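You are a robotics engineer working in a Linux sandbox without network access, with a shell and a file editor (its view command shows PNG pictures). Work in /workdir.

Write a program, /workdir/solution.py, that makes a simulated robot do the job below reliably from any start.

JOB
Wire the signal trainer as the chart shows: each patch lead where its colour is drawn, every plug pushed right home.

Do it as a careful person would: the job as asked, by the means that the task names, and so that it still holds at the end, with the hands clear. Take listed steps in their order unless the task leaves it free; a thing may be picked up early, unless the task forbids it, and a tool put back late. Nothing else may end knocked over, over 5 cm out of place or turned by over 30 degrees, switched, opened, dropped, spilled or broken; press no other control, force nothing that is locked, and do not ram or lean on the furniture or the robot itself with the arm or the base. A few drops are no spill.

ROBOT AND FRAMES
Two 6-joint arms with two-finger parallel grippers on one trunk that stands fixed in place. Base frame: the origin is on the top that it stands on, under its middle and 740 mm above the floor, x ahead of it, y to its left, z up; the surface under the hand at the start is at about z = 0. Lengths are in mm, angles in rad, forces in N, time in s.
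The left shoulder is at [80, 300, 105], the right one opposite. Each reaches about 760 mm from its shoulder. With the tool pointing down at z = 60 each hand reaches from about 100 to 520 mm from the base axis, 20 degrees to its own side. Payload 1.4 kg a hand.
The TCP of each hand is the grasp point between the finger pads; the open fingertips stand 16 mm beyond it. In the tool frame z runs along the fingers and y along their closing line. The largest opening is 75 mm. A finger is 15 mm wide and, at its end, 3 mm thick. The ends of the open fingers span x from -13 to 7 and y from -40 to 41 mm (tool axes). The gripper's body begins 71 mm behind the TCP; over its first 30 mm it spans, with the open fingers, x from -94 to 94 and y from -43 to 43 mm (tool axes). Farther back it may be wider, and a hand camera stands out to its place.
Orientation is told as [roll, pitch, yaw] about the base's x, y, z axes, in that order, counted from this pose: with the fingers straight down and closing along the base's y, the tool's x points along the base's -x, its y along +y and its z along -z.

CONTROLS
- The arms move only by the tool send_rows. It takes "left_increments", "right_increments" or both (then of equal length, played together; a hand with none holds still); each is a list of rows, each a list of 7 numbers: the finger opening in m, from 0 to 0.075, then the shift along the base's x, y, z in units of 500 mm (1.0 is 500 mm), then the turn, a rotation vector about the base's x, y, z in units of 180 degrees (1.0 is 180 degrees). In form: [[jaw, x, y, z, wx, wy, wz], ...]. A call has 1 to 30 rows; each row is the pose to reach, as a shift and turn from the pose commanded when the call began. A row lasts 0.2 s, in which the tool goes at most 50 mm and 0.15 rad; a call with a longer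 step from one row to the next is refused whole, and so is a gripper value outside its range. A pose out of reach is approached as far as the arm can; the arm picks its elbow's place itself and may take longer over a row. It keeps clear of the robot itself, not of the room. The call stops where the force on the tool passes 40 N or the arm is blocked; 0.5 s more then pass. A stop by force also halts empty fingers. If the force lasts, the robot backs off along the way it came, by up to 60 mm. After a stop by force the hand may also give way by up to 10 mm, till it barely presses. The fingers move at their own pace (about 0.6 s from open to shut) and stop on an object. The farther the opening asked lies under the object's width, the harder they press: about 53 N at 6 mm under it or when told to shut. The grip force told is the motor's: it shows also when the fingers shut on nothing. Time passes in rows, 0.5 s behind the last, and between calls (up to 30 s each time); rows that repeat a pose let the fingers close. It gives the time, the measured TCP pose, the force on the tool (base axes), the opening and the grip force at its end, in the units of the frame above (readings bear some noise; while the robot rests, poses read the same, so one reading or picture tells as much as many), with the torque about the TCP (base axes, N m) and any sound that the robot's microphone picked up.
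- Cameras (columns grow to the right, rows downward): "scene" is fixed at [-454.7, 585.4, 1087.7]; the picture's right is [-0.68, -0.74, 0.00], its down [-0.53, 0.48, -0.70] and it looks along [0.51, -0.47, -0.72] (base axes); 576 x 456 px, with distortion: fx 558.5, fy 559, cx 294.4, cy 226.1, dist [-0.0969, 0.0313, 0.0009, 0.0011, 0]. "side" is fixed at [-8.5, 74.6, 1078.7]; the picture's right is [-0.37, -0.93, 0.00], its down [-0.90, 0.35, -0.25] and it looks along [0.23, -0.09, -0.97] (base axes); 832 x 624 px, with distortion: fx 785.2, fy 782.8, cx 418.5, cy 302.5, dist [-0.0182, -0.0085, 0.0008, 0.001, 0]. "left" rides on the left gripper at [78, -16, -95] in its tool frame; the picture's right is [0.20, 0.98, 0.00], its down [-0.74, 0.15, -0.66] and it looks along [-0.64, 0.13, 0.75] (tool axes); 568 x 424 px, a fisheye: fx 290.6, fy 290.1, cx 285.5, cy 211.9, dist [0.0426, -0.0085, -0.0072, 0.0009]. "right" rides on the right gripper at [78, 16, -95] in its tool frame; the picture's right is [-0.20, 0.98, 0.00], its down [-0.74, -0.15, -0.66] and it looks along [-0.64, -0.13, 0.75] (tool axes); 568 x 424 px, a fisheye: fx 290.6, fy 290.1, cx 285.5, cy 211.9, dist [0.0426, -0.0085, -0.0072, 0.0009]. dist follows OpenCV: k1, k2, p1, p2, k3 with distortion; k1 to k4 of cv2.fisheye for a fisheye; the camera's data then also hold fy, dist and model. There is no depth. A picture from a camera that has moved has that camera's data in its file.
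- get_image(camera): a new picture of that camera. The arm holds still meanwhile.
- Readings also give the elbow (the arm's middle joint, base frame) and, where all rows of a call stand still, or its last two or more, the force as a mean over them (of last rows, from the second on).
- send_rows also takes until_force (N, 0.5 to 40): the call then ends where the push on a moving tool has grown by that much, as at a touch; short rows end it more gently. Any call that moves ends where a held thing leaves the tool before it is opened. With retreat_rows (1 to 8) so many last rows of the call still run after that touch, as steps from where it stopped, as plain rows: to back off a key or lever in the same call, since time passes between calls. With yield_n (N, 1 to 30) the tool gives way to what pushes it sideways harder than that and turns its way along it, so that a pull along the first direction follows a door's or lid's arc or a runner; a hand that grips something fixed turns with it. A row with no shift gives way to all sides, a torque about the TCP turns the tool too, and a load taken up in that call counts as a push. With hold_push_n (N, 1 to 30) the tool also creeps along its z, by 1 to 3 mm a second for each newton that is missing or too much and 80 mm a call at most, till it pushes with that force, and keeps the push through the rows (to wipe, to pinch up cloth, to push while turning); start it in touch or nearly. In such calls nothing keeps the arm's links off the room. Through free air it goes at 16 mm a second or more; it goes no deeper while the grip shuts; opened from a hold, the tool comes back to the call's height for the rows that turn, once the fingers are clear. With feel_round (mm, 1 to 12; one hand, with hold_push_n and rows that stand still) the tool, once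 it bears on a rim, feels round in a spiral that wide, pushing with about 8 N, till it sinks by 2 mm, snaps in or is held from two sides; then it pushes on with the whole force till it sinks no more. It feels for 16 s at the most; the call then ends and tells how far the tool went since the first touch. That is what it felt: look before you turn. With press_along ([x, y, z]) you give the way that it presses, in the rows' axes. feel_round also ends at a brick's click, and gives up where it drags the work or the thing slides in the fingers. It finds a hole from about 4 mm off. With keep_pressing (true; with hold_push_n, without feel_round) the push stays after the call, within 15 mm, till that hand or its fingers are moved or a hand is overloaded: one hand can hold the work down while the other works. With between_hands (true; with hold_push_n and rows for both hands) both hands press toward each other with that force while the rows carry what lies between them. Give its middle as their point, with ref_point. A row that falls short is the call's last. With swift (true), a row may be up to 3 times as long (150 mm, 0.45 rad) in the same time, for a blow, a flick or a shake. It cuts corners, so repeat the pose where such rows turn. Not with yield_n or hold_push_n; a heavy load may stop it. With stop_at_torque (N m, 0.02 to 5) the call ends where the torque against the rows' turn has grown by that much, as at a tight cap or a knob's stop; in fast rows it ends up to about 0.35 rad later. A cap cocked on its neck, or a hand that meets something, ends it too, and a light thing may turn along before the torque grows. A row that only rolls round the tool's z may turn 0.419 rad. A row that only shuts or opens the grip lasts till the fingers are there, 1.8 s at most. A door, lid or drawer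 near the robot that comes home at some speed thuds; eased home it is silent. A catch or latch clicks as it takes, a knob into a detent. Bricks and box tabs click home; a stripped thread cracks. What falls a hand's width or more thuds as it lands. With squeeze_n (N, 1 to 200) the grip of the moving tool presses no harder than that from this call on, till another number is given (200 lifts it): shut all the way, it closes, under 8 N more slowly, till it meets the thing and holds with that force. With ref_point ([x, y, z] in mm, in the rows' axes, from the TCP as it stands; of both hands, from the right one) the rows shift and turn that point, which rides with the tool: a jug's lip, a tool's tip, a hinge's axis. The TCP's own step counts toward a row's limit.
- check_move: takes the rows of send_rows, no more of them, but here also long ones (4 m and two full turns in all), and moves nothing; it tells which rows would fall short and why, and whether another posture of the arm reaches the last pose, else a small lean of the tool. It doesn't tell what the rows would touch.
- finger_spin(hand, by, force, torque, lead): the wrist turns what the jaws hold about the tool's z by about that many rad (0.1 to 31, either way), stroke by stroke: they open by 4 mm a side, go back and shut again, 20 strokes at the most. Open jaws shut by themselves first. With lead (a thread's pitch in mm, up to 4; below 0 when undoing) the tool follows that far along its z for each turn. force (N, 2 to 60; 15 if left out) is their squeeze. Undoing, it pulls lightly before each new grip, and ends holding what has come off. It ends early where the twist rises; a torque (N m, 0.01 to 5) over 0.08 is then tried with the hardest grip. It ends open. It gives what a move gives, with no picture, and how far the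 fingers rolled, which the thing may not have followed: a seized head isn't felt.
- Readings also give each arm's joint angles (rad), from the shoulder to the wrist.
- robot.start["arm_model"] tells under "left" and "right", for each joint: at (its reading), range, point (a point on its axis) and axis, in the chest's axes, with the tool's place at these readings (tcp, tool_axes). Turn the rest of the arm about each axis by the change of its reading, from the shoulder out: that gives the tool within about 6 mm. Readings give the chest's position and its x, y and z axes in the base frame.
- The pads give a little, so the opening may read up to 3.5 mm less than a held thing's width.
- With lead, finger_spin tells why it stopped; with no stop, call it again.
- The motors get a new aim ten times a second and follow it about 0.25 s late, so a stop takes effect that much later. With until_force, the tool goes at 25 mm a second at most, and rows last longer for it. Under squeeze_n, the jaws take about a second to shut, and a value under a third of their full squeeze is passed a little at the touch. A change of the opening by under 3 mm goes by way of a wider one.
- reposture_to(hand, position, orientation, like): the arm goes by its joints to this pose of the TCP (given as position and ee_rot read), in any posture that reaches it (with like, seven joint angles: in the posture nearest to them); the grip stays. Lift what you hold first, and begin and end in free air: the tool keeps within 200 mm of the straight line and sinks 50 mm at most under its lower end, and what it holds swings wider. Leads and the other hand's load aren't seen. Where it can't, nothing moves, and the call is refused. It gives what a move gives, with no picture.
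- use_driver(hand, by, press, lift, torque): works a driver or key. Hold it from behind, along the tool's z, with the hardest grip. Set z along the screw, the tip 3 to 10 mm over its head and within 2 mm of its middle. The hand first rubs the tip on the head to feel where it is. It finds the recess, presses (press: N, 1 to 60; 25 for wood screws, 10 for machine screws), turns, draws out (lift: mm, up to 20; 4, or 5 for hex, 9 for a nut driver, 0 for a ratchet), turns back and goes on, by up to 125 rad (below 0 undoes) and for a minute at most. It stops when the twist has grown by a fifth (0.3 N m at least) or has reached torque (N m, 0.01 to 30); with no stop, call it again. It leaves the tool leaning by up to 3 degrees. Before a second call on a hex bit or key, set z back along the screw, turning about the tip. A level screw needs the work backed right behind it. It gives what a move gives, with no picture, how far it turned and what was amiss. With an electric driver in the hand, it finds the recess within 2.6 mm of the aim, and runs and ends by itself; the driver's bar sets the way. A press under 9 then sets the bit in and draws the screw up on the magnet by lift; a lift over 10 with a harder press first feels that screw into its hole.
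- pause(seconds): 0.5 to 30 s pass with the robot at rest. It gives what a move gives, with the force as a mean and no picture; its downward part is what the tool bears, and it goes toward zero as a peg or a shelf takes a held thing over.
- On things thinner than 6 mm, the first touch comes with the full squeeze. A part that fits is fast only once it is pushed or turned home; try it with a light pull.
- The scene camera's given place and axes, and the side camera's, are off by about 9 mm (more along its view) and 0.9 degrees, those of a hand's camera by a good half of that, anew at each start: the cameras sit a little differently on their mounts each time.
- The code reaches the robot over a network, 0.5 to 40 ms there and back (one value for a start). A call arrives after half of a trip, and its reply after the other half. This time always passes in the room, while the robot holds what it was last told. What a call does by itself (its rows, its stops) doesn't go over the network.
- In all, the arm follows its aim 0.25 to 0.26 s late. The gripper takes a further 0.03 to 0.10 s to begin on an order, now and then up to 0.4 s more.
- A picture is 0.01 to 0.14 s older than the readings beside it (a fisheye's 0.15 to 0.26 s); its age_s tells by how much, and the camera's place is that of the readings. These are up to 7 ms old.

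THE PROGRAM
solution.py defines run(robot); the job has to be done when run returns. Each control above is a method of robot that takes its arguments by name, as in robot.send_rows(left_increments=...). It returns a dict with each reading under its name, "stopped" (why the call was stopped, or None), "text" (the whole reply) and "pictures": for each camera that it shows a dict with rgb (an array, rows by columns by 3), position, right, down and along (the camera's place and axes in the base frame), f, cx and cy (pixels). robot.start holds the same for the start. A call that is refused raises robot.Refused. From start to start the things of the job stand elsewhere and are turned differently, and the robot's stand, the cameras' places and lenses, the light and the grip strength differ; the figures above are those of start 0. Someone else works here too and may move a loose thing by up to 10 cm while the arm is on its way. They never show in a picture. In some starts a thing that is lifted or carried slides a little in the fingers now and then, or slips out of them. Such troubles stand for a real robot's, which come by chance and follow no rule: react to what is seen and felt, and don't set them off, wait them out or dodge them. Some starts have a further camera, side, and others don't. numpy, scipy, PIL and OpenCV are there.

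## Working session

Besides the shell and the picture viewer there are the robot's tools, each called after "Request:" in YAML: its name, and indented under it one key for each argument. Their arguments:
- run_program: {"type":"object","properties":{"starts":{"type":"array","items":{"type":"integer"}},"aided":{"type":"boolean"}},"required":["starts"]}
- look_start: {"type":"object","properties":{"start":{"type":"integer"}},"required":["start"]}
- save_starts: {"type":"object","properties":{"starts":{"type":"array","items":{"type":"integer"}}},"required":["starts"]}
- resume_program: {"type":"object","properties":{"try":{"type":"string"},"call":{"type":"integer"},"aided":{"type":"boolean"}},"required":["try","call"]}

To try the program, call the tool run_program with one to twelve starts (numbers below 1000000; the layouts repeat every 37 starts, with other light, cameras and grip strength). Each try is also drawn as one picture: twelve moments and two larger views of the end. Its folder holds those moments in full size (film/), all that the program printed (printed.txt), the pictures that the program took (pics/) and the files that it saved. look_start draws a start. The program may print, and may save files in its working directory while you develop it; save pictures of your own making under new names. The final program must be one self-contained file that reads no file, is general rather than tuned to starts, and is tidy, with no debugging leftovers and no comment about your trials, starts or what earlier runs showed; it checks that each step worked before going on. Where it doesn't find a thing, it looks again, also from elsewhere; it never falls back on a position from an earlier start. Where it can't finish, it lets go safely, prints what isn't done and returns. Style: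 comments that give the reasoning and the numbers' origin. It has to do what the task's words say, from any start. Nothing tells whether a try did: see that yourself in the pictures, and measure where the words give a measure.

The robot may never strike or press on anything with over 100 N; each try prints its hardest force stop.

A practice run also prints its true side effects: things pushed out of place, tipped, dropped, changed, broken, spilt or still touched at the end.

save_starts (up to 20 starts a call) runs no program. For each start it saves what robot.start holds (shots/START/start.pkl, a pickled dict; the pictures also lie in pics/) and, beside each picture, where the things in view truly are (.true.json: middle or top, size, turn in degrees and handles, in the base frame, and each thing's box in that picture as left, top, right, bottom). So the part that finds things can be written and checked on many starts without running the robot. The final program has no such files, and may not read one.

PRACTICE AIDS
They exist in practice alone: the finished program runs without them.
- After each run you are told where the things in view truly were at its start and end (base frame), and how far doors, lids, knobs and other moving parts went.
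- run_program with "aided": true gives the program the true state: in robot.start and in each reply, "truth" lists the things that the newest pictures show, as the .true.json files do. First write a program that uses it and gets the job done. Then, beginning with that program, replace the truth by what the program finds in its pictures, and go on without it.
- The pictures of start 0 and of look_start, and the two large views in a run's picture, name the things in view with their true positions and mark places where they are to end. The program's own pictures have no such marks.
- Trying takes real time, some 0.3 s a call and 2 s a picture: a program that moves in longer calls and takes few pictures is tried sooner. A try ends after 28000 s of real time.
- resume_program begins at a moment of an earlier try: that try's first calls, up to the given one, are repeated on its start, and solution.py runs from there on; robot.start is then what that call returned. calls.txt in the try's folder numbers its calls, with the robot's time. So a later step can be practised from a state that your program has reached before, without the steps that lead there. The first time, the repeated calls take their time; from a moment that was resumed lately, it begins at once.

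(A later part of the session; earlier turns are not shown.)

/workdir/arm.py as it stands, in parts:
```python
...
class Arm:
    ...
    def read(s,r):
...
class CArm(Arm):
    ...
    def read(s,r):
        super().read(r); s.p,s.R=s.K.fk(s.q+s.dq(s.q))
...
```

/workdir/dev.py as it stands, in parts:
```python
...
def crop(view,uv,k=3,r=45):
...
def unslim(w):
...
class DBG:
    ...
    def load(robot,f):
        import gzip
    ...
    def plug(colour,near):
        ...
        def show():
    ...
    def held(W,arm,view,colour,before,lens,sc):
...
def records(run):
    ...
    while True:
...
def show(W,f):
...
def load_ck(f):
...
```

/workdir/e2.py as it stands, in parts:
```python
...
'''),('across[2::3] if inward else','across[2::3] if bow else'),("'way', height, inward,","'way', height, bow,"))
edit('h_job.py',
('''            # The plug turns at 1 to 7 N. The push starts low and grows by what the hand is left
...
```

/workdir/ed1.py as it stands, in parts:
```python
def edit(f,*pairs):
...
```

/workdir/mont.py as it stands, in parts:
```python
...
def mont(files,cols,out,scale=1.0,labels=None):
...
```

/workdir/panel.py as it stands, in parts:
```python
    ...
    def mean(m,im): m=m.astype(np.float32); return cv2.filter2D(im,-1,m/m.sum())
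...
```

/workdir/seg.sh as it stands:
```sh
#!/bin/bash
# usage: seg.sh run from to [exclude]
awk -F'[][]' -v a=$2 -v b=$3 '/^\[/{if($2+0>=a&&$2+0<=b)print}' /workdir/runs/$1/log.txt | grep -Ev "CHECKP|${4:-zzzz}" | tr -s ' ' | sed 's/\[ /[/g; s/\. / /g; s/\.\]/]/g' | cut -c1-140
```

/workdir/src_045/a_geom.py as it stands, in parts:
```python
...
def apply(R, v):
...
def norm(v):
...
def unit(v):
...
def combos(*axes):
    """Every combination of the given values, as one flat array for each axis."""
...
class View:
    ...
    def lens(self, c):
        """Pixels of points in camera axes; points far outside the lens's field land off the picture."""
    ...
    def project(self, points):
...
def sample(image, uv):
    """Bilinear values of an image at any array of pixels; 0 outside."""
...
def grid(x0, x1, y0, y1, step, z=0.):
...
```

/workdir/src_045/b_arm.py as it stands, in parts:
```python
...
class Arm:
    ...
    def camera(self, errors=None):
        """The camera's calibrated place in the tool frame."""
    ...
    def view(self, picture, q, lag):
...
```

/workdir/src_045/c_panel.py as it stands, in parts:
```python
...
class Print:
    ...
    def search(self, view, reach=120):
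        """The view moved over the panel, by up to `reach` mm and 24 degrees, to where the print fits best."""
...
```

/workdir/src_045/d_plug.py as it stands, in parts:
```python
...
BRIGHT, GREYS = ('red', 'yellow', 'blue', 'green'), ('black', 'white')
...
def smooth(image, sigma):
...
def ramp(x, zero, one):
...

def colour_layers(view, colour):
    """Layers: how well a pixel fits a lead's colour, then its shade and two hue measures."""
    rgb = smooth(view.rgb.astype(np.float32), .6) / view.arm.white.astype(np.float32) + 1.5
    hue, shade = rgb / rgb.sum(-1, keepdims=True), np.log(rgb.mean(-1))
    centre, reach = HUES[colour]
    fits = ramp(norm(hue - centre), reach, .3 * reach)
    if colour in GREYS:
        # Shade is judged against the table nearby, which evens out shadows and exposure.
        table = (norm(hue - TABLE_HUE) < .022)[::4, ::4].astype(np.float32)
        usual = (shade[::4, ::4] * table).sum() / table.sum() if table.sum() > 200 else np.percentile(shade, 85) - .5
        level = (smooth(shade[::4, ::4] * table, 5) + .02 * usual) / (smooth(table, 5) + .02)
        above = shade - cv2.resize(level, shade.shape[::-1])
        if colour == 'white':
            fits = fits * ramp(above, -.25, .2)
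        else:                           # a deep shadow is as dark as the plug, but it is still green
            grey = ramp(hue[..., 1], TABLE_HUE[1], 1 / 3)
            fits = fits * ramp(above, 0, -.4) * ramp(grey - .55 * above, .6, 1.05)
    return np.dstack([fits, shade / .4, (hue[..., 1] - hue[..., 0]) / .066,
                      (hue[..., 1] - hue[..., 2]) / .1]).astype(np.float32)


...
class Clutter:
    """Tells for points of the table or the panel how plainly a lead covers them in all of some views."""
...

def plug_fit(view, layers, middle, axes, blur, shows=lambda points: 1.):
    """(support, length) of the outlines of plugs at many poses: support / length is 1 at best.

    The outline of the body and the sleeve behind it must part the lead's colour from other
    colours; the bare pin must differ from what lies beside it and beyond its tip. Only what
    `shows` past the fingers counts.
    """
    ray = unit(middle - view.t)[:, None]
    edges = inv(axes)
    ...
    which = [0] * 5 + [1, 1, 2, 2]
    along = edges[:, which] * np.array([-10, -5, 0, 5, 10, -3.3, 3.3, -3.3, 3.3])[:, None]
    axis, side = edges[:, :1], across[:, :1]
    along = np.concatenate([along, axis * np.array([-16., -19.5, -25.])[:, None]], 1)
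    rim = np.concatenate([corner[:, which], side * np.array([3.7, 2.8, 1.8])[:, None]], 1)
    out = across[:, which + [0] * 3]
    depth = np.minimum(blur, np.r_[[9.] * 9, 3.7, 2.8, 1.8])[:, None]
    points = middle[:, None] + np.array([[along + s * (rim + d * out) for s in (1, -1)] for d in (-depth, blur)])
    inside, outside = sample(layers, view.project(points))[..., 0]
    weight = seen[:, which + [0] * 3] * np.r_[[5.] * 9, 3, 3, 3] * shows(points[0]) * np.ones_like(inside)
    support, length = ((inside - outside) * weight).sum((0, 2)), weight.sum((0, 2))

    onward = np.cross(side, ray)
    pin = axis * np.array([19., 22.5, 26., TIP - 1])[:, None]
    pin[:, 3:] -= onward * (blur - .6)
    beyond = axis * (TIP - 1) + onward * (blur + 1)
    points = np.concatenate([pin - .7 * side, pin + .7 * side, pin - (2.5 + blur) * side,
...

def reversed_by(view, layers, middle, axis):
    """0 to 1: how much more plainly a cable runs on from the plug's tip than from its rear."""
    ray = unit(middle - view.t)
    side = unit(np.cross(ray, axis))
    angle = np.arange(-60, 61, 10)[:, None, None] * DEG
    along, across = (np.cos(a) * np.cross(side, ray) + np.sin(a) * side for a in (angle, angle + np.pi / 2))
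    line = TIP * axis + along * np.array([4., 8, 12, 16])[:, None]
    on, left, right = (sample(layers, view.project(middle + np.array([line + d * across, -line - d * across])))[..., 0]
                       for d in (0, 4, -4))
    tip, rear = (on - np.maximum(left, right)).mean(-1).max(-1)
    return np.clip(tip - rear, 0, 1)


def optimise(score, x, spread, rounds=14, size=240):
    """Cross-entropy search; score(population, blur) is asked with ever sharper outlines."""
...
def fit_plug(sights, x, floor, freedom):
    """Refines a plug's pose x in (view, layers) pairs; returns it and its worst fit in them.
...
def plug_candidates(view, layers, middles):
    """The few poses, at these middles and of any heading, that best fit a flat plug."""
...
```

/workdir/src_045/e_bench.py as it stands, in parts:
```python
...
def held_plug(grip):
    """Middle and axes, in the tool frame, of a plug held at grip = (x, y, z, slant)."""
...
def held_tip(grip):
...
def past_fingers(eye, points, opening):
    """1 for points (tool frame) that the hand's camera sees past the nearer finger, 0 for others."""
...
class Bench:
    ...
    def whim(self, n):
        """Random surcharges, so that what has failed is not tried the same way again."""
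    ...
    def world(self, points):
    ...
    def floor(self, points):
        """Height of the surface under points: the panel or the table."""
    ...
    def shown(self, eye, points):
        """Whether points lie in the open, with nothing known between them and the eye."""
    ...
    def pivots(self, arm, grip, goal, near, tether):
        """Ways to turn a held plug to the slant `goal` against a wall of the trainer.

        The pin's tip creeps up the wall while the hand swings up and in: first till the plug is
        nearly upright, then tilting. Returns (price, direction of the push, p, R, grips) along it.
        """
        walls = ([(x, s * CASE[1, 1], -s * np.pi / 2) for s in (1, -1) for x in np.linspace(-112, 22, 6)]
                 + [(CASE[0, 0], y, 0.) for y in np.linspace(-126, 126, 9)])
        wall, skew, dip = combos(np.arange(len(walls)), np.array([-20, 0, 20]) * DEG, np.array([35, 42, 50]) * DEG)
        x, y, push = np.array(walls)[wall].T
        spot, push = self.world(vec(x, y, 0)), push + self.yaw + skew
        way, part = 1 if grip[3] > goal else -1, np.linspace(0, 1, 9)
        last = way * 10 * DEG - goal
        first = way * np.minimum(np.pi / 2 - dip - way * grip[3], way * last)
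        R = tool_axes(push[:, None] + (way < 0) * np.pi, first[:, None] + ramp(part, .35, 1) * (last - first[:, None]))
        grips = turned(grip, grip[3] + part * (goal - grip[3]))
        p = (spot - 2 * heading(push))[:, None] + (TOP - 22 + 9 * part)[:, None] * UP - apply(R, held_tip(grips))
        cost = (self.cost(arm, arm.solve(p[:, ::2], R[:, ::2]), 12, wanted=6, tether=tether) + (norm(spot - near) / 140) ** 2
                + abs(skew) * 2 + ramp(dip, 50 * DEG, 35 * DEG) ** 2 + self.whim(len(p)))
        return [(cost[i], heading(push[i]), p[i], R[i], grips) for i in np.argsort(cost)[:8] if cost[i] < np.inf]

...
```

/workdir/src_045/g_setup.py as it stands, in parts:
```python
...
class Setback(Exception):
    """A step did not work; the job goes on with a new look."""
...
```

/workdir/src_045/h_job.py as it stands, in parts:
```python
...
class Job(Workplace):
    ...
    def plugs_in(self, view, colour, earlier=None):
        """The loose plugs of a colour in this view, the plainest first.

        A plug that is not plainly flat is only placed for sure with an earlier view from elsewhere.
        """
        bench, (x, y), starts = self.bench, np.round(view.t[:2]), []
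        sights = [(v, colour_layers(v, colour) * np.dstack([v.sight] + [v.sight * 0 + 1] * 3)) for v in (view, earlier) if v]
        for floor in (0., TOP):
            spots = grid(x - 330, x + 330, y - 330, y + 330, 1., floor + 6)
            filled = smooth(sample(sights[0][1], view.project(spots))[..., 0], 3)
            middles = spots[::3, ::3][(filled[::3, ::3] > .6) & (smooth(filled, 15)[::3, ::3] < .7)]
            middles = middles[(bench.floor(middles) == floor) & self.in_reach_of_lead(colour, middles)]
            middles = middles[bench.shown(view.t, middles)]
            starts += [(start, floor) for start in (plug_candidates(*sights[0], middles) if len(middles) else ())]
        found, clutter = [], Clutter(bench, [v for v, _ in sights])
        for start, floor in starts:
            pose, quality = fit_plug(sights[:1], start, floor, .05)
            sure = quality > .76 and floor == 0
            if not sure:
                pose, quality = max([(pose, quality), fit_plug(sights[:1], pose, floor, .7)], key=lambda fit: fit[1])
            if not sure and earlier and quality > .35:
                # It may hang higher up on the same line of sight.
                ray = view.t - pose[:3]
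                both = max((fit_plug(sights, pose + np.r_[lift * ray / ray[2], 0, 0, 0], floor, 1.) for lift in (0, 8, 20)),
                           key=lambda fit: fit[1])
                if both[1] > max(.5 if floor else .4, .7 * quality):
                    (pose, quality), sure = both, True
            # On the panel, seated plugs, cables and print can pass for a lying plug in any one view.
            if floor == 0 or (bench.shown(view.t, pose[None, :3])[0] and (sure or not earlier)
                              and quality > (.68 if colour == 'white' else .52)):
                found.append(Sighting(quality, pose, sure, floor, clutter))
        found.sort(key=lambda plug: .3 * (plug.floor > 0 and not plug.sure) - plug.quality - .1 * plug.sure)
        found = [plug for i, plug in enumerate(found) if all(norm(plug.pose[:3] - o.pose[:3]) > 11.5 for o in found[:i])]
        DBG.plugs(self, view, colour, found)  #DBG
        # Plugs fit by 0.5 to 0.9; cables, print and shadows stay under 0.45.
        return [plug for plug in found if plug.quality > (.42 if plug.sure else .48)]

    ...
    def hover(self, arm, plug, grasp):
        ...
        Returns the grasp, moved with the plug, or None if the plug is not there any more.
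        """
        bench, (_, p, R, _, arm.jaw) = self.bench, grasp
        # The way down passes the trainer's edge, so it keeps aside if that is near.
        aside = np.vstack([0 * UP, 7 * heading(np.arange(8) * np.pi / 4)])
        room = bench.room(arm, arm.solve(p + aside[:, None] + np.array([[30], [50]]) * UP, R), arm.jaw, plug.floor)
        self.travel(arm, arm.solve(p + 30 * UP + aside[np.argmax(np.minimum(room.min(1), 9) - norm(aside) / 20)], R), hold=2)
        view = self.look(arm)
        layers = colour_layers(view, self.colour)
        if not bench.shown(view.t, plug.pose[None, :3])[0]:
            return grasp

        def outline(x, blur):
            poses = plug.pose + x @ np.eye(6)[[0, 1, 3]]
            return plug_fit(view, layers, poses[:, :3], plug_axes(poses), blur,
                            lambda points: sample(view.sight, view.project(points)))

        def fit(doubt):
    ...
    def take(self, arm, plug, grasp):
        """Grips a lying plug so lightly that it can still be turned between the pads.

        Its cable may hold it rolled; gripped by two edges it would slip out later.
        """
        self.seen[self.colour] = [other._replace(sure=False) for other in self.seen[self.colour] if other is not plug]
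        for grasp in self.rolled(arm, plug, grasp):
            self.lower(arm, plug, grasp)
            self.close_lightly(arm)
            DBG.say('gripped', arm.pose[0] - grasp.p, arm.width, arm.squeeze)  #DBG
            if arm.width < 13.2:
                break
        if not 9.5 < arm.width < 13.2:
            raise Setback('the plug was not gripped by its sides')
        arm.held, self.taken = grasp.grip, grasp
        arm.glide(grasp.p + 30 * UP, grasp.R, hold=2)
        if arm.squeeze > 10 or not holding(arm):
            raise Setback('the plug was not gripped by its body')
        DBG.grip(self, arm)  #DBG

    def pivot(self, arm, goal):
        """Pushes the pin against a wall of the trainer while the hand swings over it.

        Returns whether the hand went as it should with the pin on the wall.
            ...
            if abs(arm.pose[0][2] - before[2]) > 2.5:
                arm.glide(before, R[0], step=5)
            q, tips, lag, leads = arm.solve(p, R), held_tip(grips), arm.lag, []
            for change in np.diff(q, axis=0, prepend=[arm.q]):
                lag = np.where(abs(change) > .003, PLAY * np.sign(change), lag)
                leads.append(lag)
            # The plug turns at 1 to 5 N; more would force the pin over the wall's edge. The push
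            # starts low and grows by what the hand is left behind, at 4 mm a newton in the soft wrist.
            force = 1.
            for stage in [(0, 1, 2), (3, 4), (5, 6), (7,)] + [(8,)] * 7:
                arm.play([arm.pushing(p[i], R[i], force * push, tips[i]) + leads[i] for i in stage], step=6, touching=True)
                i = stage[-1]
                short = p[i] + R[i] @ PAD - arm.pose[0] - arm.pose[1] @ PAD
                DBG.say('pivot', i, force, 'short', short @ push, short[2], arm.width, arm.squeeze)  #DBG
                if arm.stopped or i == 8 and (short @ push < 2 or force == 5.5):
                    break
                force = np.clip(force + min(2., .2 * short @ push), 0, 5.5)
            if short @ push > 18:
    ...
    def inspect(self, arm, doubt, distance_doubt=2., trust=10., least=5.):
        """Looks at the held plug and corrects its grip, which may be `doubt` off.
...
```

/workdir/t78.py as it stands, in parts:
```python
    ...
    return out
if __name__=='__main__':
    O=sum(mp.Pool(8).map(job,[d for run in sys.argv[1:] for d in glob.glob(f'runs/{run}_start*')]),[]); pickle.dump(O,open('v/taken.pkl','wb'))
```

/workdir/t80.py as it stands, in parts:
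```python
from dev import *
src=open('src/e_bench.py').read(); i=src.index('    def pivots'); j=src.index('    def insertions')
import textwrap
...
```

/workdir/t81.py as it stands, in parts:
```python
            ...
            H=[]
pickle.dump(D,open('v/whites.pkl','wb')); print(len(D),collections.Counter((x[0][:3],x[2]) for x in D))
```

```bash
cd /workdir && python3 - <<'E'
from ed1 import edit
edit('e_bench.py',
("""        wall, skew, dip = combos(np.arange(len(walls)), np.array([-20, 0, 20]) * DEG, np.array([35, 42, 50]) * DEG)
""","""        wall, skew, dip, low = combos(np.arange(len(walls)), np.array([-20, 0, 20]) * DEG,
                                      np.array([35, 42, 50]) * DEG, [30, 22])
"""),
("""(TOP - 22 + 9 * part)[:, None] * UP - apply(R, held_tip(grips))
""","""(TOP - low[:, None] + 9 * part)[..., None] * UP - apply(R, held_tip(grips))
        # The lower the tip starts, the less likely it is to slip over the wall's top edge.
"""),
("ramp(dip, 50 * DEG, 35 * DEG) ** 2 + self.whim(len(p)))","ramp(dip, 50 * DEG, 35 * DEG) ** 2 + 1.5 * (low < 30) + self.whim(len(p)))"))
edit('h_job.py',
("            force = 1.\n","            force = 1.2 if way < 0 and 0 else 1.2 + .5 * (arm.held[3] < 0)\n"),)
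edit('h_job.py',("1.2 if way < 0 and 0 else 1.2 + .5 * (arm.held[3] < 0)","1.2 + .5 * (arm.held[3] < 0)"))
E
cat > t83.py <<'E'
from dev import *
import dev,sys
from multiprocessing import Pool
D=[x for x in pickle.load(open('v/whites.pkl','rb')) if x[2]==sys.argv[1]]
src=open('src/d_plug.py').read(); a=src.index('def plug_fit'); b=src.index('def reversed_by')
def make(k,cap):
    s=src[a:b].replace("inside, outside = sample(layers, view.project(points))[..., 0]",
    "f = sample(layers, view.project(points)); inside, outside = f[..., 0]; outside = outside * (1 - %f * inside * np.tanh(%f * abs(f[0, ..., 1] - f[1, ..., 1])))"%(cap,k))
    g=dict(vars(dev)); exec(s,g); return g['plug_fit']
def one(args):
    i,k,cap=args; d,n,c,w,b,g,T,_=D[i]; pf=make(k,cap)
    v=unslim(w); lens=v.at(*v.arm.camera()); layers=colour_layers(v,c)
    def fit(guess, doubt, distance_doubt):
        def score(x, blur):
            support, length = pf(lens, layers, *held_plug(x), blur, lambda at: past_fingers(lens.t, at, 12))
            farther = norm(held_tip(x) - lens.t) - norm(held_tip(guess) - lens.t)
            return (support - .2 * length - 2 * (((x - guess) / doubt) ** 2).sum(-1) - 2 * (farther / distance_doubt) ** 2)
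        grip = optimise(score, guess, 1.3 * doubt, size=300)
        return score(grip[None], 1.5)[0], grip
    out=[]
    rng=np.random.default_rng(i)
    for j in range(3):
        start=b if j==0 else T+rng.standard_normal(4)*[2,.3,2,4*DEG]
        s,x=fit(start,np.array([2,.6,2,4*DEG]),2.)
        ray=unit(held_tip(T)-lens.t)
        e=lambda x:(lambda d:norm(d-ray*(d@ray)))(held_tip(x)-held_tip(T))
        out.append((s,e(start),e(x)))
    return out
if __name__=='__main__':
  with Pool(8) as P:
    for k,cap in ((0,0),(2,1),(4,1),(8,1),(4,.6)):
        r=np.array(P.map(one,[(i,k,cap) for i in range(len(D))]))
        print(k,cap)
        for nm,q in(('prior',r[:,0]),('rand',r[:,1:].reshape(-1,3))):
            print('  ',nm,'score pct',np.percentile(q[:,0],[10,50,90]),'err before',np.percentile(q[:,1],[50,75,90]),'after',np.percentile(q[:,2],[50,75,90,97]),'>2mm',(q[:,2]>2).mean().round(2),' by thr',[(t,'%.2f'%(np.where(q[:,0]>t,q[:,2],q[:,1])>2).mean()) for t in (5,15,22,30,40)])
E
nproc; time python3 t83.py white
```

```text
2
0 0
   prior score pct [-15.5   6.3  32.5] err before [1.  1.2 1.5] after [1.2 2.3 3.4 4.2] >2mm 0.28  by thr [(5, '0.15'), (15, '0.07'), (22, '0.04'), (30, '0.04'), (40, '0.02')]
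   rand score pct [-15.5   1.7  24.4] err before [1.7 3.1 4.3] after [1.3 2.6 4.1 5.1] >2mm 0.32  by thr [(5, '0.41'), (15, '0.41'), (22, '0.45'), (30, '0.43'), (40, '0.45')]
2 1
   prior score pct [-10.2  20.   44. ] err before [1.  1.2 1.5] after [1.2 2.2 2.9 4.2] >2mm 0.28  by thr [(5, '0.20'), (15, '0.15'), (22, '0.13'), (30, '0.07'), (40, '0.07')]
   rand score pct [-5.4 18.5 43.6] err before [1.7 3.1 4.3] after [1.5 3.1 4.2 6. ] >2mm 0.38  by thr [(5, '0.43'), (15, '0.40'), (22, '0.41'), (30, '0.45'), (40, '0.47')]
4 1
   prior score pct [-6.2 25.5 49.8] err before [1.  1.2 1.5] after [1.2 2.  2.8 4.1] >2mm 0.24  by thr [(5, '0.15'), (15, '0.13'), (22, '0.13'), (30, '0.07'), (40, '0.07')]
   rand score pct [-3.8 24.3 48.2] err before [1.7 3.1 4.3] after [1.5 2.9 4.2 5.7] >2mm 0.37  by thr [(5, '0.42'), (15, '0.41'), (22, '0.40'), (30, '0.41'), (40, '0.47')]
8 1
   prior score pct [-2.5 28.2 53.6] err before [1.  1.2 1.5] after [1.3 1.9 2.9 4.2] >2mm 0.22  by thr [(5, '0.15'), (15, '0.13'), (22, '0.13'), (30, '0.13'), (40, '0.07')]
   rand score pct [-1.2 27.2 52.9] err before [1.7 3.1 4.3] after [1.4 3.  4.3 5.7] >2mm 0.35  by thr [(5, '0.42'), (15, '0.40'), (22, '0.39'), (30, '0.41'), (40, '0.46')]
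4 0.6
   prior score pct [-11.4  17.   41.4] err before [1.  1.2 1.5] after [1.2 2.  2.9 4.2] >2mm 0.26  by thr [(5, '0.15'), (15, '0.13'), (22, '0.07'), (30, '0.07'), (40, '0.04')]
   rand score pct [-7.7 15.8 38.1] err before [1.7 3.1 4.3] after [1.5 2.9 4.1 6. ] >2mm 0.36  by thr [(5, '0.42'), (15, '0.41'), (22, '0.41'), (30, '0.46'), (40, '0.45')]
real	0m29.594s
user	0m53.865s
sys	0m2.769s
```

```bash
cd /workdir && python3 - <<'E'
import glob,re,collections
C=collections.Counter(); N=collections.Counter()
for d in sorted(glob.glob('runs/04[345]_start*')):
    col=None
    for l in open(d+'/log.txt'):
        m=re.search(r'CHECKPOINT (\w+)',l)
        if m: col=m.group(1)
        m=re.search(r'\] SETBACK (.*)',l)
        if m: C[(re.sub(r'socket \w+','socket',m.group(1))[:48],col if col in('white','black') else 'bright')]+=1
        m=re.search(r'== SEATED (\w+)',l)
        if m: N[m.group(1)]+=1
for k,v in C.most_common(40): print(v,k)
print(N)
E
```

```text
16 ('no loose white plug was found', 'white')
10 ('the plug was not gripped by its sides', 'white')
7 ('the plug was not gripped by its sides', 'bright')
6 ('the plug was not gripped by its sides', 'black')
6 ('the right arm was held up on its way', 'white')
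5 ('the right arm was held up on its way', 'black')
5 ('the plug gave way in the fingers', 'white')
4 ('the plug turned in the fingers', 'bright')
3 ('no clear way for the right arm', 'bright')
3 ('the plug did not go into socket 3', 'white')
2 ('the fingers missed the plug', 'white')
2 ('the white plug lies where the hands cannot get a', 'white')
2 ('the plug gave way in the fingers', 'bright')
2 ('the black plug lies where the hands cannot get a', 'black')
2 ('the fingers came down on something', 'white')
2 ('the plug slipped from the fingers', 'black')
2 ('the cable holds the hand back', 'bright')
2 ('the plug slipped from the fingers', 'white')
2 ('the plug turned in the fingers', 'white')
2 ('the plug did not turn upright', 'white')
1 ('no clear way for the right arm', 'white')
1 ('no clear way for the left arm', 'bright')
1 ('the plug did not go into socket 1', 'bright')
1 ('the plug did not go into socket +', 'white')
1 ('the plug was not gripped by its body', 'white')
1 ('the lead is caught', 'white')
1 ('the fingers came down on something', 'black')
1 ('the cable holds the hand back', 'white')
1 ('the plug did not go into socket -', 'black')
1 ('the lead is caught', 'black')
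1 ('the plug did not go into socket V', 'bright')
1 ('no wall is in reach to turn the plug against', 'white')
1 ('the plug turned in the fingers', 'black')
Counter({'green': 56, 'yellow': 55, 'white': 55, 'red': 52, 'blue': 51, 'black': 50})
```

```bash
cd /workdir && cat > t84.py <<'E'
from dev import *
import sys
d='runs/045_start77'
W=load_ck(sorted(glob.glob(d+'/ck_*.pkl'),key=lambda f:int(f.split('_')[-1][:-4]))[-1])
R=[r for r in records(d) if r[1]=='view' and r[0]>665]
T=[W.bench.world(vec(-86,21,59)),W.bench.world(vec(20,-25,63))]
ims=[];L=[]
for r in R[::2]:
    v=unslim(r[2])
    for t in T:
        uv=v.project(t)
        if norm(v.t-t)<300 and sample(v.sight,uv[None])[0]>.5 and len(ims)<40:
            im,o=crop(v,uv,2,42); ims.append(im[...,::-1].copy()); L.append('%d %d'%(r[0],norm(v.t-t)))
mont(ims,8,'v/a.png',1,labels=L); print(len(R),W.bench.seated)
E
python3 t84.py
```

```text
198 {11: 'green', 2: 'green', 8: 'yellow', 3: 'yellow', 0: 'red', 10: 'red', 9: 'blue', 6: 'blue', 7: 'black', 13: 'black'}
```

View /workdir/v/a.png

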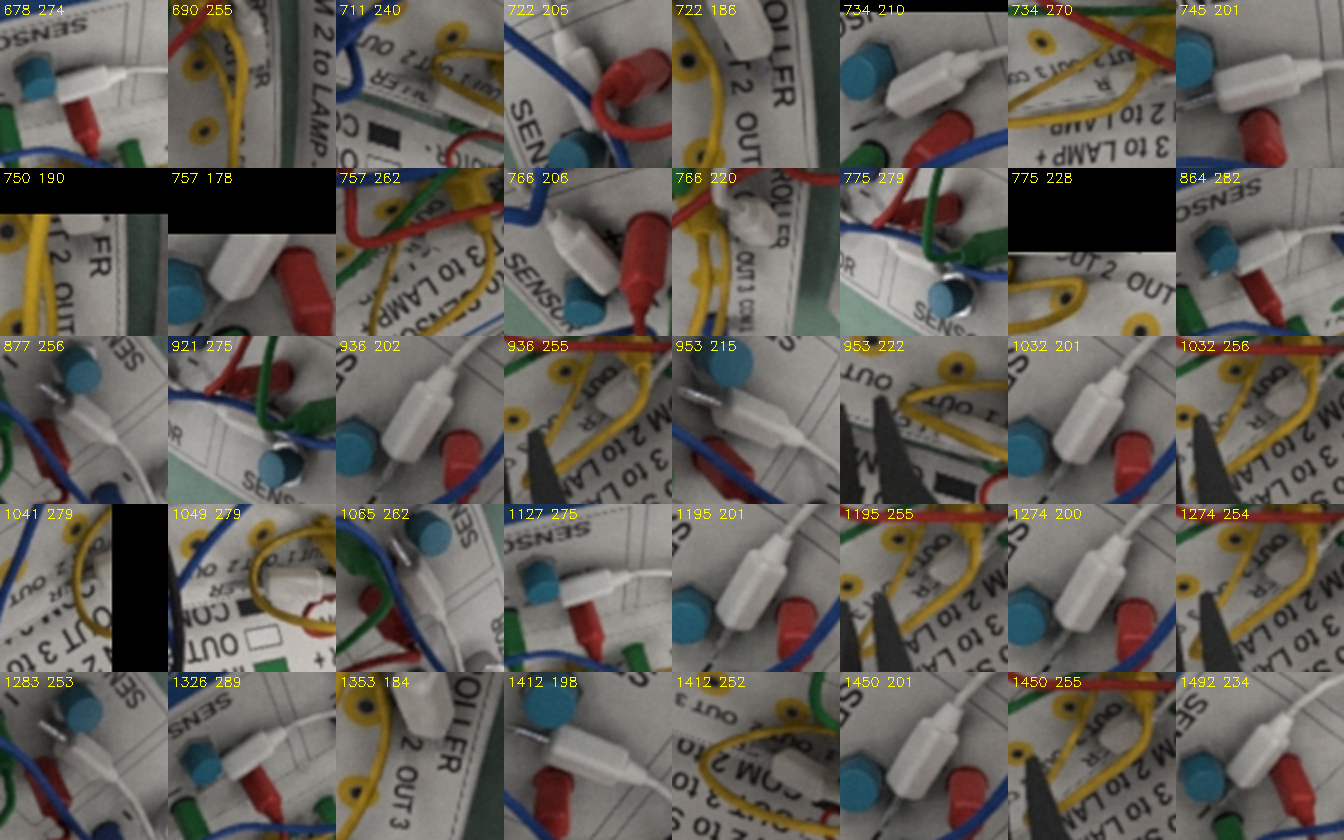

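```bash
cd /workdir && grep -n -i "pop" runs/04[1-5]_start*/log.txt | cut -c1-150 | awk -F: '{print $1}' | sort | uniq -c | head -30; ./seg.sh 045_start77 625 690 "plugs|travel.*xx" | cut -c1-190 | head -60
```

```text
      4 runs/041_start0/log.txt
      1 runs/041_start12/log.txt
      1 runs/041_start14/log.txt
      2 runs/041_start15/log.txt
      1 runs/041_start20/log.txt
      1 runs/041_start23/log.txt
      3 runs/041_start26/log.txt
      1 runs/041_start5/log.txt
      2 runs/041_start6/log.txt
      2 runs/044_start37/log.txt
      3 runs/044_start39/log.txt
      2 runs/044_start40/log.txt
      1 runs/044_start42/log.txt
      2 runs/044_start46/log.txt
      6 runs/044_start48/log.txt
      1 runs/044_start53/log.txt
      1 runs/044_start55/log.txt
      1 runs/044_start58/log.txt
      8 runs/044_start61/log.txt
      4 runs/044_start62/log.txt
      1 runs/045_start38/log.txt
      5 runs/045_start41/log.txt
      1 runs/045_start50/log.txt
      1 runs/045_start77/log.txt
      5 runs/045_start83/log.txt
      7 runs/045_start85/log.txt
      3 runs/045_start95/log.txt
      2 runs/045_start98/log.txt
[625] down [-4 -0.2 1.8] [2.5 -2.6 9.6]
[628] gripped [-1.9 -2.1 2.1] 11.8 4.3
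[630] taken [5.8 -0 12.3] 80 truth [5.8 0.3 16 ] 78
[630] travel right way 0 0 to [-85.2 -182.1 59.8]
[634] pivot 2 1.0 short 3.58 0.34 12.0 4.8
[635] pivot 4 1.72 short 0.7 -0.5 12.0 5.0
[636] pivot 6 1.86 short -6.67 3.26 12.0 4.8
[637] pivot 7 0.52 short -4.27 5.94 12.0 5.2
[638] pivot 8 0.0 short -2.74 8.36 12.0 5.9
[639] pivoted at [-85.2 -147.1 87.4] wound, spare [159.8 121.8]
[640] held [-1.3 0 20.2] 16 -> [-1.3 0 20.2] 16 sc -10 far 5@-5 w 11.8 truth [-7.7 -2.2 20.6] 17
[640] travel right way 135 0 to [-163.8 -94.5 73.9]
[641] heard pop
[644] == SNAG 2 4 [89 158 149 67 114 45] tcp [-154 -122 151] F [2.6 -3.8 3 ]
[646] outside
[647] SETBACK the right arm was held up on its way
[649] outside
[650] travel right way 0 0 to [-74.7 -230.7 54.3]
[655] travel right way 165 0 to [-64.1 -0.3 170.3]
[661] trainer [3.7 -8.2 2.2] []
[661] travel right way 0 0 to [-48.8 18.5 170.3]
[664] trainer [3.6 -8.8 2.1] [1]
[664] travel right way 165 0 to [-136.2 -220.4 141.9]
[670] travel right way 0 0 to [-55.6 -227.4 141.9]
[673] travel right way 0 0 to [-215.2 -50.6 141.9]
[678] travel right way 0 0 to [-109.1 -258 141.9]
[683] travel right way 165 0 to [-89.7 68.6 145.9]
[690] travel right way 165 0 to [-87.9 188.4 149 ]
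```

```bash
cd /workdir && sed -n 1,183p src/b_arm.py
```

```text
# ---------------------------------------------------------------- one arm

STIFFNESS = np.array([80., 80., 80., 10., 10., 10.])        # of the joint servos, N m/rad
PLAY = np.array([9., 15., 15., 14., 14., 12.]) * 1e-3       # friction torque over stiffness, rad
# What is calibrated, as (usual value, spread): joint zeros (rad), sag under weight (rad/N m),
# backlash of the gears (rad), the camera's shift (mm) and turn (rad) on its mount, and the
# lean of the arm's base (rad).
USUAL, SPREAD = np.array(
    [(0, .015), (0, .01), (0, .01), (0, .035), (0, .035), (0, .035)]
    + [(0, 1e-9), (.0005, .001), (.0005, .001), (.004, .004), (0, .003), (0, 1e-9)]
    + [(.0025, .002), (.0005, .001), (.0005, .001), (.0005, .001), (.001, .002), (.001, .002)]
    + [(0, 5)] * 3 + [(0, .007)] * 3 + [(0, .006)] * 2).T


class Arm:
    """Moves one arm in calibrated coordinates.

    A joint stays put until its aim is PLAY ahead of it, so every aim is given that lead in
    the direction in which the joint has to go. `lag` is the aim's present lead.
    """

    def __init__(self, robot, hand):
        self.robot, self.hand = robot, hand
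        self.kin = Kinematics(robot.start, hand)
        self.errors = USUAL.copy()
        self.lag = np.zeros(6)
        self.jaw = robot.start[hand + '_width']
        self.white = np.ones(3)
        self.held = self.tether = None  # the grip on the plug in hand, and its cable
        self.sounds = ''
        self.mount = View(robot.start['pictures'][hand]).within(*self.read_pose(robot.start))
        self.note(robot.start)

    def read_pose(self, reply):
        return (np.array(reply[self.hand + '_position'], float),
                Rotation.from_euler('xyz', reply[self.hand + '_ee_rot']).as_matrix() @ DOWN)

    def note(self, reply):
        self.reply = reply
        self.sounds += str(reply.get('heard') or '')
        self.q = self.kin.inverse(*self.read_pose(reply))
        self.width = reply[self.hand + '_width']
        self.force = np.array(reply[self.hand + '_force'])
        self.squeeze = reply[self.hand + '_finger_force']

    def bend(self, q, lag=0., errors=None):
        """True joint angles less the motors' angles."""
        errors = self.errors if errors is None else errors
        return errors[:6] + errors[6:12] * self.kin.gravity(q) - errors[12:18] * np.clip(lag / PLAY, -1, 1)

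    def place(self, q, lag=0., errors=None):
        """Where the tool truly is at the motor angles q."""
        errors = self.errors if errors is None else errors
        p, R = self.kin.forward(q + self.bend(q, lag, errors))
        lean = exp_rot(np.r_[errors[24:], 0])
        return (p - self.kin.base) @ lean.T + self.kin.base, lean @ R

    @property
    def pose(self):
        return self.place(self.q, self.lag)

    def solve(self, p, R, lag=0.):
        lean = exp_rot(np.r_[self.errors[24:], 0])
        q = self.kin.inverse((p - self.kin.base) @ lean + self.kin.base, lean.T @ R)
        return q - self.bend(q - self.errors[:6], lag)

    def reach(self, p, R):
        """Motor angles for these places of the TCP. High up or far out the arm cannot keep the tool's
        tilt, which then gives way about the fingertips, no more than it must."""
        axis = np.cross(heading(bearing(p - self.kin.base)), UP)
        q = self.solve(p[:, None], exp_rot(np.arange(0, 76, 3)[:, None] * DEG * axis[:, None]) @ R[..., None, :, :])
        margin = np.minimum(self.kin.range[3, 1] - q[..., 3], q[..., 2] - self.kin.range[2, 0])
        return self.kin.limited(q[np.arange(len(p)), np.minimum(margin, .04).argmax(1)])

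    def camera(self, errors=None):
        """The camera's calibrated place in the tool frame."""
        errors = self.errors if errors is None else errors
        return self.mount.t + errors[18:21], exp_rot(errors[21:24]) @ self.mount.R

    def view(self, picture, q, lag):
        (p, R), (t, M) = self.place(q, lag), self.camera()
        view = View(picture, p + R @ t, R @ M)
        view.arm, view.q, view.lag, view.width = self, q, lag, self.width
        return view

    def look(self):
        picture = self.robot.get_image(camera=self.hand)['pictures'][self.hand]
        return self.view(picture, self.q.copy(), self.lag.copy())

    def send(self, aims, hold=1, touching=False, **options):
        """Plays joint aims as rows; returns why the call was stopped, if it was."""
        before, aims = self.q, np.array([self.q + self.lag, *aims, *[aims[-1]] * hold])
        p, R = self.kin.forward(aims)
        rows = np.c_[np.full(len(aims) - 1, self.jaw / 1000), (p[1:] - p[0]) / 500,
                     log_rot(R[1:] @ R[0].T) / np.pi]
        self.note(self.robot.send_rows(**{self.hand + '_increments': rows.tolist()}, **options))
        self.aim, self.lag = aims[-1], aims[-1] - self.q
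        self.stopped = self.reply['stopped'] or 'out of reach' in self.reply['text'] and abs(self.lag).max() > .1 and 'out of reach'
        if self.tether:
            self.tether = self.tether.after(self.q[None] if self.stopped else aims)
        if self.stopped:
            self.lag = np.zeros(6)          # a stop sets the aim to where the arm is
        elif not touching:
            # A joint that has travelled trails by its whole play, whatever was believed before.
            last = aims[-1] - aims[-2 - hold]
            travelled = (abs(self.q - before) > .02) & (abs(last) > .004)
            self.lag = np.where(travelled, PLAY * np.sign(last), np.clip(self.lag, -PLAY, PLAY))
        return self.stopped

    def held_back(self, bend):
        """Whether something bends the wrist by that many rad or pulls the hand aside, once it has settled."""
        aim = self.aim
        for attempt in range(2):
            strain = abs(aim - self.q) - PLAY
            if strain[3:].max() < bend and strain[:3].max() < .12 and norm(self.force[:2]) < 17:
                return False
            self.lag = aim - self.q
            if not attempt:
                self.send([aim], touching=True)
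        return True

    def play(self, aims, step=35., hold=1, **options):
        """Sends aims in rows of at most `step` mm and 0.11 rad, in as many calls as it takes."""
        for _ in range(12):
            rows, last = [], self.q + self.lag
            for aim in aims:
                p, R = self.kin.forward(np.linspace(last, aim, 9))
                n = int(8 * max(norm(np.diff(p, axis=0)).max() / step,
                                norm(log_rot(R[1:] @ inv(R[:-1]))).max() / .11)) + 1
                rows += list(np.linspace(last, aim, n + 1)[1:])
                last = aim
            if len(rows) + hold <= 30:
                return self.send(rows, hold=hold, **options)
            if self.send(rows[:25], hold=0, **options):
                return self.stopped
            aims = rows[25:]
        return 'the arm does not follow'

    def follow(self, path, **options):
        """Takes the joints through the given motor angles."""
        q, lag, aims = self.q, self.lag, []
        for goal in path:
            moves = abs(goal - q) > .0015
            q, lag = np.where(moves, goal, q), np.where(moves, PLAY * np.sign(goal - q), lag)
            aims.append(q + lag)
        return self.play(aims, **options)

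    def straight(self, p, R=None, pitch=12.):
        """Motor angles along the straight way to a pose."""
        p0, R0 = self.pose
        w = np.zeros(3) if R is None else log_rot(R @ R0.T)
        part = np.linspace(0, 1, int(max(norm(p - p0) / pitch, norm(w) / .09)) + 2)[1:, None]
        return self.solve(p0 + part * (p - p0), exp_rot(part * w) @ R0, self.lag)

    def glide(self, p, R=None, **options):
        return self.follow(self.straight(p, R), **options)

    def pushing(self, p, R, force, point):
        """The aim at which the soft joints hold a pose while the tool's `point` exerts `force`."""
        q = self.solve(p, R)
        return q + self.kin.jacobian(q, point).T @ force / STIFFNESS

    def grip(self, opening, **options):
        self.jaw = opening
        return self.send([self.q + self.lag], hold=0, touching=True, **options)

    def align(self, point, goal):
        """Turns the wrist until the shoulder alone can lower the tool's `point` onto `goal`.

        The large joints stick and slip by 2 to 4 mm at the tool, the wrist by less than 1 mm if it
        always comes slowly from the same side. Returns the joints' remaining changes.
        """
        wrist, used = np.array([0, 0, 0, 1, 1, 0]), [1, 3, 4]
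        for attempt in range(6):
            (p, R), change = self.pose, np.zeros(6)
            change[used] = np.linalg.solve(self.kin.jacobian(self.q, point)[:, used] * 1e3, goal - p - R @ point)
            if attempt == 5 or attempt and norm(change * wrist) < .003:
                return change
            lead = self.lag if attempt else np.where(wrist, PLAY, self.lag)
            aim = self.q + lead + change * wrist
            self.send([aim - back * wrist for back in (.06, .06, .04, .025, .018, .012, .008, .004, 0)], touching=True)
```

```bash
cd /workdir && cat > t85.py <<'E'
from dev import *
import dev,sys
d='runs/045_start77'
W=load_ck(sorted(glob.glob(d+'/ck_*.pkl'),key=lambda f:int(f.split('_')[-1][:-4]))[-1])
R=[r for r in records(d) if r[1]=='view' and r[0]>665]
T=[W.bench.world(vec(-86,21,59)),W.bench.world(vec(20,-25,63))]
old=colour_layers
def new(view,colour):
    L=old(view,colour)
    if colour=='white':
        sh=L[...,1]*.4
        disc=lambda n:cv2.getStructuringElement(cv2.MORPH_ELLIPSE,(n,n))
        level=cv2.morphologyEx(cv2.morphologyEx(sh,cv2.MORPH_CLOSE,disc(7)),cv2.MORPH_OPEN,disc(31))
        rgb = smooth(view.rgb.astype(np.float32), .6) / view.arm.white.astype(np.float32) + 1.5
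        hue=rgb/rgb.sum(-1,keepdims=True)
        L[...,0]=ramp(norm(hue-1/3),.055,.0165)*ramp(sh-level,0.02,.14)
    return L
dev.colour_layers=new
ims=[];L=[]
for r in R[:60]:
    v=unslim(r[2])
    uv=v.project(T[0])
    if norm(v.t-T[0])<260 and sample(v.sight,uv[None])[0]>.5 and len(ims)<12:
        lay=new(v,'white')[...,0]; w=copy.copy(v); w.rgb=(np.dstack([lay]*3)*255).astype(np.uint8)
        ims+= [crop(v,uv,1,100)[0][...,::-1].copy(),crop(w,uv,1,100)[0]]; L+=['%d'%r[0],'']
        t0=time.time(); F=W.plugs_in(v,'white'); print(r[0],[show(W,f) for f in F],round(time.time()-t0,1))
mont(ims,6,'v/a.png',1,labels=L)
E
python3 t85.py
```

```text
722 ['q0.50 [ -80 -166    8] -139 d-10 r-5', 'q0.70 [17 -3 60] -73 d-8 r-19'] 1.6
734 ['q0.70 [-86  21  59] -84 d-5 r-14'] 2.0
738 ['q0.57 [  32 -176    9] -18 d13 r13', 'q0.74 [-87  20  60] -81 d9 r13'] 2.2
745 ['q0.77 [-87  20  60] -81 d6 r1'] 2.2
753 [] 1.4
757 [] 1.3
```

View /workdir/v/a.png

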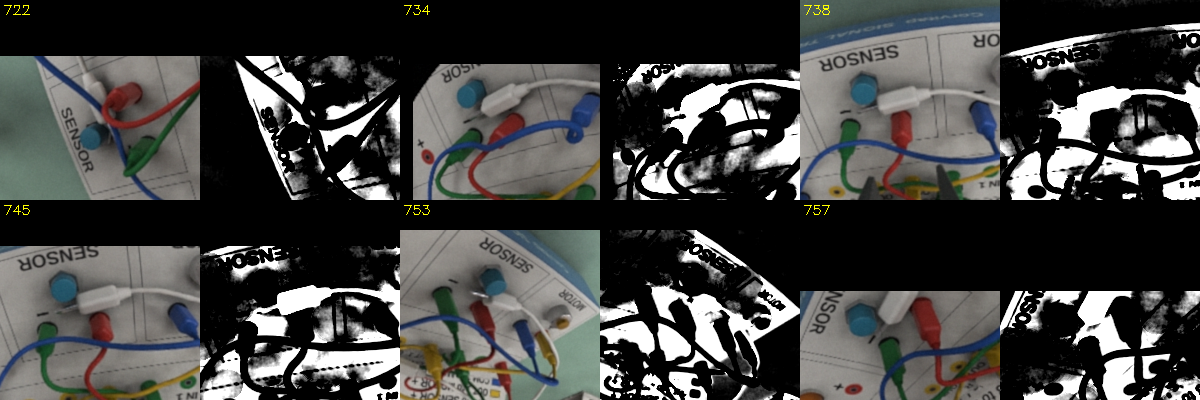

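```bash
cd /workdir && cat > t85.py <<'E'
from dev import *
import dev,sys
from multiprocessing import Pool
cv2.setNumThreads(1)
d='runs/045_start77'
W=load_ck(sorted(glob.glob(d+'/ck_*.pkl'),key=lambda f:int(f.split('_')[-1][:-4]))[-1])
R=[r for r in records(d) if r[1]=='view' and r[0]>665]
T=[W.bench.world(vec(-86,21,59)),W.bench.world(vec(20,-10,62))]
old=colour_layers
def layers(view,mode):
    L=old(view,'white')
    if mode:
        sh=L[...,1]*.4
        disc=lambda n:cv2.getStructuringElement(cv2.MORPH_ELLIPSE,(n,n))
        if mode==1: level=cv2.morphologyEx(cv2.morphologyEx(sh,cv2.MORPH_CLOSE,disc(7)),cv2.MORPH_OPEN,disc(31)); a,b=.02,.14
        else:
            sg,a,b=mode
            w=L[...,0]; level=smooth(sh*w,sg)/(smooth(w,sg)+1e-4)
        L[...,0]*=ramp(sh-level,a,b)
    L[...,0]*=view.sight
    return L
def find(view,L):
    bench=W.bench; x,y=np.round(view.t[:2]); floor=TOP
    spots = grid(x - 330, x + 330, y - 330, y + 330, 1., floor + 6)
    filled = smooth(sample(L, view.project(spots))[..., 0], 3)
    middles = spots[::3, ::3][(filled[::3, ::3] > .6) & (smooth(filled, 15)[::3, ::3] < .7)]
    middles = middles[(bench.floor(middles) == floor)]
    middles = middles[bench.shown(view.t, middles)] if len(middles) else middles
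    out=[]
    for s in (plug_candidates(view,L,middles)[:4] if len(middles) else ()):
        pose,q=fit_plug([(view,L)],s,floor,.05); pose,q=max([(pose,q),fit_plug([(view,L)],pose,floor,.7)],key=lambda f:f[1])
        if bench.shown(view.t,pose[None,:3])[0]: out.append((q,min(norm(pose[:3]-T[0]),norm(pose[:3]-T[1])-14)<8))
    return out
def one(a):
    i,mode=a; v=unslim(R[i][2]); return find(v,layers(v,mode))
if __name__=='__main__':
  I=[i for i,r in enumerate(R) if norm(r[2].t-T[0])<270][:44]
  with Pool(2) as P:
    for mode in (0,1,(12,-.03,.07),(20,-.03,.1)):
        o=P.map(one,[(i,mode) for i in I])
        print(mode,'true',sorted([int(100*max(q for q,t in x if t)) for x in o if any(t for q,t in x)])[::-1],'\n   false',sorted([int(100*q) for x in o for q,t in x if not t])[::-1][:14])
E
time python3 t85.py
```

```text
0 true [60, 59, 58, 55, 54, 52, 51, 51, 45, 40, 33, 27] 
   false [71, 67, 66, 63, 63, 62, 60, 59, 59, 58, 58, 57, 57, 57]
1 true [76, 76, 76, 76, 75, 73, 72, 72, 68, 63, 53, 53, 51, 48, 46, 34, 27] 
   false [68, 63, 62, 62, 60, 60, 59, 59, 59, 57, 56, 56, 56, 55]
(12, -0.03, 0.07) true [75, 73, 71, 71, 71, 70, 62, 58, 56, 53, 52, 48, 47, 40, 19] 
   false [69, 62, 61, 56, 56, 55, 55, 53, 53, 53, 53, 52, 52, 52]
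(20, -0.03, 0.1) true [77, 76, 75, 73, 73, 72, 67, 62, 53, 51, 44, 35, 18, 16] 
   false [62, 62, 59, 58, 55, 55, 55, 54, 51, 51, 50, 50, 50, 49]
real	0m56.905s
user	1m40.278s
sys	0m1.606s
```

```bash
cd /workdir && python3 - <<'E'
from ed1 import edit
edit('d_plug.py',
("def colour_layers(view, colour):","def colour_layers(view, colour, floor=0.):"),
("""            fits = fits * ramp(above, -.25, .2)
""","""            fits = fits * ramp(above, -.25, .2)
            if floor:                   # lying on the white panel, it only shows against its own shadow
                fits = fits * ramp(shade - smooth(shade * fits, 20) / (smooth(fits, 20) + 1e-4), -.03, .1)
"""))
edit('h_job.py',
("""        sights = [(v, colour_layers(v, colour) * np.dstack([v.sight] + [v.sight * 0 + 1] * 3)) for v in (view, earlier) if v]
        for floor in (0., TOP):
""","""        views = [v for v in (view, earlier) if v]
        for floor in (0., TOP):
            sights = [(v, colour_layers(v, colour, floor) * np.dstack([v.sight] + [v.sight * 0 + 1] * 3)) for v in views]
"""),
("""            starts += [(start, floor) for start in (plug_candidates(*sights[0], middles) if len(middles) else ())]
        found, clutter = [], Clutter(bench, [v for v, _ in sights])
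        for start, floor in starts:
""","""            starts += [(start, floor, sights) for start in (plug_candidates(*sights[0], middles) if len(middles) else ())]
        found, clutter = [], Clutter(bench, views)
        for start, floor, sights in starts:
"""),
("(.68 if colour == 'white' else .52)","(.66 if colour == 'white' else .52)"),
("""        layers = colour_layers(view, self.colour)
        if not bench.shown""","""        layers = colour_layers(view, self.colour, plug.floor)
        if not bench.shown"""),
("""            raise Setback('the plug was not gripped by its body')
        DBG.grip(self, arm)  #DBG
""","""            raise Setback('the plug was not gripped by its body')
        DBG.grip(self, arm)  #DBG
        # It shows if its pin points to the camera side. Held near the pin, it would not reach the wall.
        if grasp.grip[3] > 0 and self.colour not in GREYS:
            self.inspect(arm, np.array([7, .7, 5, 7 * DEG]), 8., np.inf, 25.)
"""))
E
sed -n 1,60p t77.py; grep -h "taken" runs/04[45]*/log.txt | awk '{print}' | grep truth | head -5
```

```text
from dev import *
import re,sys
rows=[]
for run in sys.argv[1:]:
  for d in glob.glob(f'/workdir/runs/{run}_start*'):
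    L=open(d+'/log.txt',errors='ignore').read().split('\n'); tk=None
    for i,l in enumerate(L):
        m=re.search(r'== PLAN (\w+) (\d+) (\w+).*slant (-?\d+)',l)
        if m: col=m.groups(); tk=None
        m=re.search(r'taken \[(.*?)\] (-?\d+) truth \[(.*?)\] (-?\d+)',l)
        if m: tk=[np.r_[[float(x) for x in m.group(k).split()],float(m.group(k+1))*DEG] for k in (1,3)]
        m=re.search(r'pivot (\d) (\S+) short (\S+) (\S+)',l)
        if m:
            if m.group(1)=='2': st=[]
            st.append([float(x) for x in m.groups()])
        m=re.search(r'\[(\d+)\] pivoted at \[(.*?)\] wound, spare \[(.*?)\]',l)
        if m and tk is not None:
            w=[float(x) for x in m.group(3).split()]
            h=re.search(r'-> \[.*?\] (-?\d+) .*truth \[(.*?)\] (-?\d+)',L[i+1]); after=int(h.group(3)) if h else 999
            e=held_tip(tk[1])-held_tip(tk[0]); way=np.sign(tk[0][3]); tilt=way*(40*DEG-abs(tk[0][3]))
            e=tool_axes(0 if way>0 else np.pi,tilt)@e
            rows.append(('M' if way<0 else 'P',w[1]<270,-10<after<45,round(e[0],1),round(e[2],1),round(way*(tk[1][3]-tk[0][3])/DEG),st[0][2],st[1][2],st[2][2],st[0][3],d[-11:],m.group(1),col[0],col[1],after)); tk=None
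for k in 'MP':
  for t in (False,True):
    for ok in (True,False):
        r=np.array([x[3:10] for x in rows if x[:3]==(k,t,ok)]).reshape(-1,7); print(k,t,ok,len(r),np.median(r,0),np.percentile(r,[5,95],axis=0).ravel() if len(r) else '')
for r in sorted(rows):
    if not r[2]: print(*r)
[57] taken [-2.8 -0.  16.6] -50 truth [-1.1  1.1 16.7] -50
[118] taken [-3.7  0.  13.9] -70 truth [-3.8 -0.9 13.1] -67
[172] taken [-2.8  0.  16.8] -50 truth [-1.1 -1.1 14. ] -48
[237] taken [ 5.9 -0.  11.6] 100 truth [12.1 -0.9  7.2] 89
[292] taken [-2.8  0.  15.4] -50 truth [-0.4 -0.3 15. ] -50
```

```bash
cd /workdir && cat > t86.py <<'E'
from dev import *
import re
from multiprocessing import Pool
cv2.setNumThreads(1)
def one(d):
    R=records(d); V={r[0]:r[2] for r in R if r[1]=='view'}; out=[]
    L=open(d+'/log.txt',errors='ignore').read().split('\n')
    for r in R:
        if r[1]=='taken' and r[3][3]>0:
            n,_,c,g,T=r; v=unslim(V[n]); lens=v.at(*v.arm.camera()); layers=colour_layers(v,c); doubt=np.array([7,.7,5,7*DEG])
            def score(x, blur):
                support, length = plug_fit(lens, layers, *held_plug(x), blur, lambda at: past_fingers(lens.t, at, 12))
                farther = norm(held_tip(x) - lens.t) - norm(held_tip(g) - lens.t)
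                return (support - .2 * length - 2 * (((x - g) / doubt) ** 2).sum(-1) - 2 * (farther / 8) ** 2)
            x=optimise(score,g,1.3*doubt,size=300); s=score(x[None],1.5)[0]; ax=held_plug(g)[1][:,0]
            i=next(i for i,l in enumerate(L) if l.startswith('[%d] taken'%n))
            nxt=[l for l in L[i:] if re.search('SETBACK|== SEATED|pivoted',l)][:2]
            ok=len(nxt)>1 and 'pivoted' in nxt[0] and 'SEATED' in nxt[1]
            out.append((round(s),round((x-g)[:3]@ax,1),round((x-g)[3]/DEG),T is not None and round((T-g)[:3]@ax,1),c,ok,d[5:],n))
    return out
if __name__=='__main__':
    with Pool(2) as P: O=sum(P.map(one,sorted(glob.glob('runs/04[345]_start*'))),[])
    print(len(O),sum(o[5] for o in O),'shift pct',np.percentile([o[1] for o in O if o[5]],[2,10,50,90,98]))
    for o in sorted(O):
        if o[0]<33 or abs(o[1])>4.5 or not o[5]: print(*o)
E
time python3 t86.py
```

```text
142 125 shift pct [-3.4 -1.8 -0.1  1.9  3.7]
-13 -9.0 1 -28.2 white False 044_start58 1427
17 -4.1 0 13.8 white False 044_start61 925
22 -8.9 1 -6.2 white False 045_start95 1277
25 -6.1 3 -10.9 white False 045_start60 773
25 -0.6 -3 0.5 white True 045_start38 1082
46 1.1 -4 2.8 white False 045_start95 1129
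46 6.8 -8 8.5 white True 045_start41 1569
47 -2.0 4 0.7 white False 045_start77 630
48 1.1 2 -0.3 white False 044_start58 970
48 7.6 20 8.6 yellow False 044_start40 1101
49 -3.2 -2 False black False 045_start83 543
50 -9.2 -1 -10.5 white False 044_start58 1340
50 0.2 1 2.2 white False 044_start37 910
51 6.9 0 6.9 red True 044_start37 237
61 2.7 -2 -0.3 white False 045_start41 1513
62 -1.5 -3 -3.3 yellow False 044_start40 1005
66 -9.3 -5 -11.9 red False 044_start46 185
68 -2.0 0 -1.1 red False 045_start56 254
70 -5.3 2 -3.5 red True 045_start56 549
70 0.0 3 3.4 red False 044_start39 508
71 -4.3 10 -0.2 white False 045_start41 1477
real	0m9.940s
user	0m15.126s
sys	0m2.603s
```

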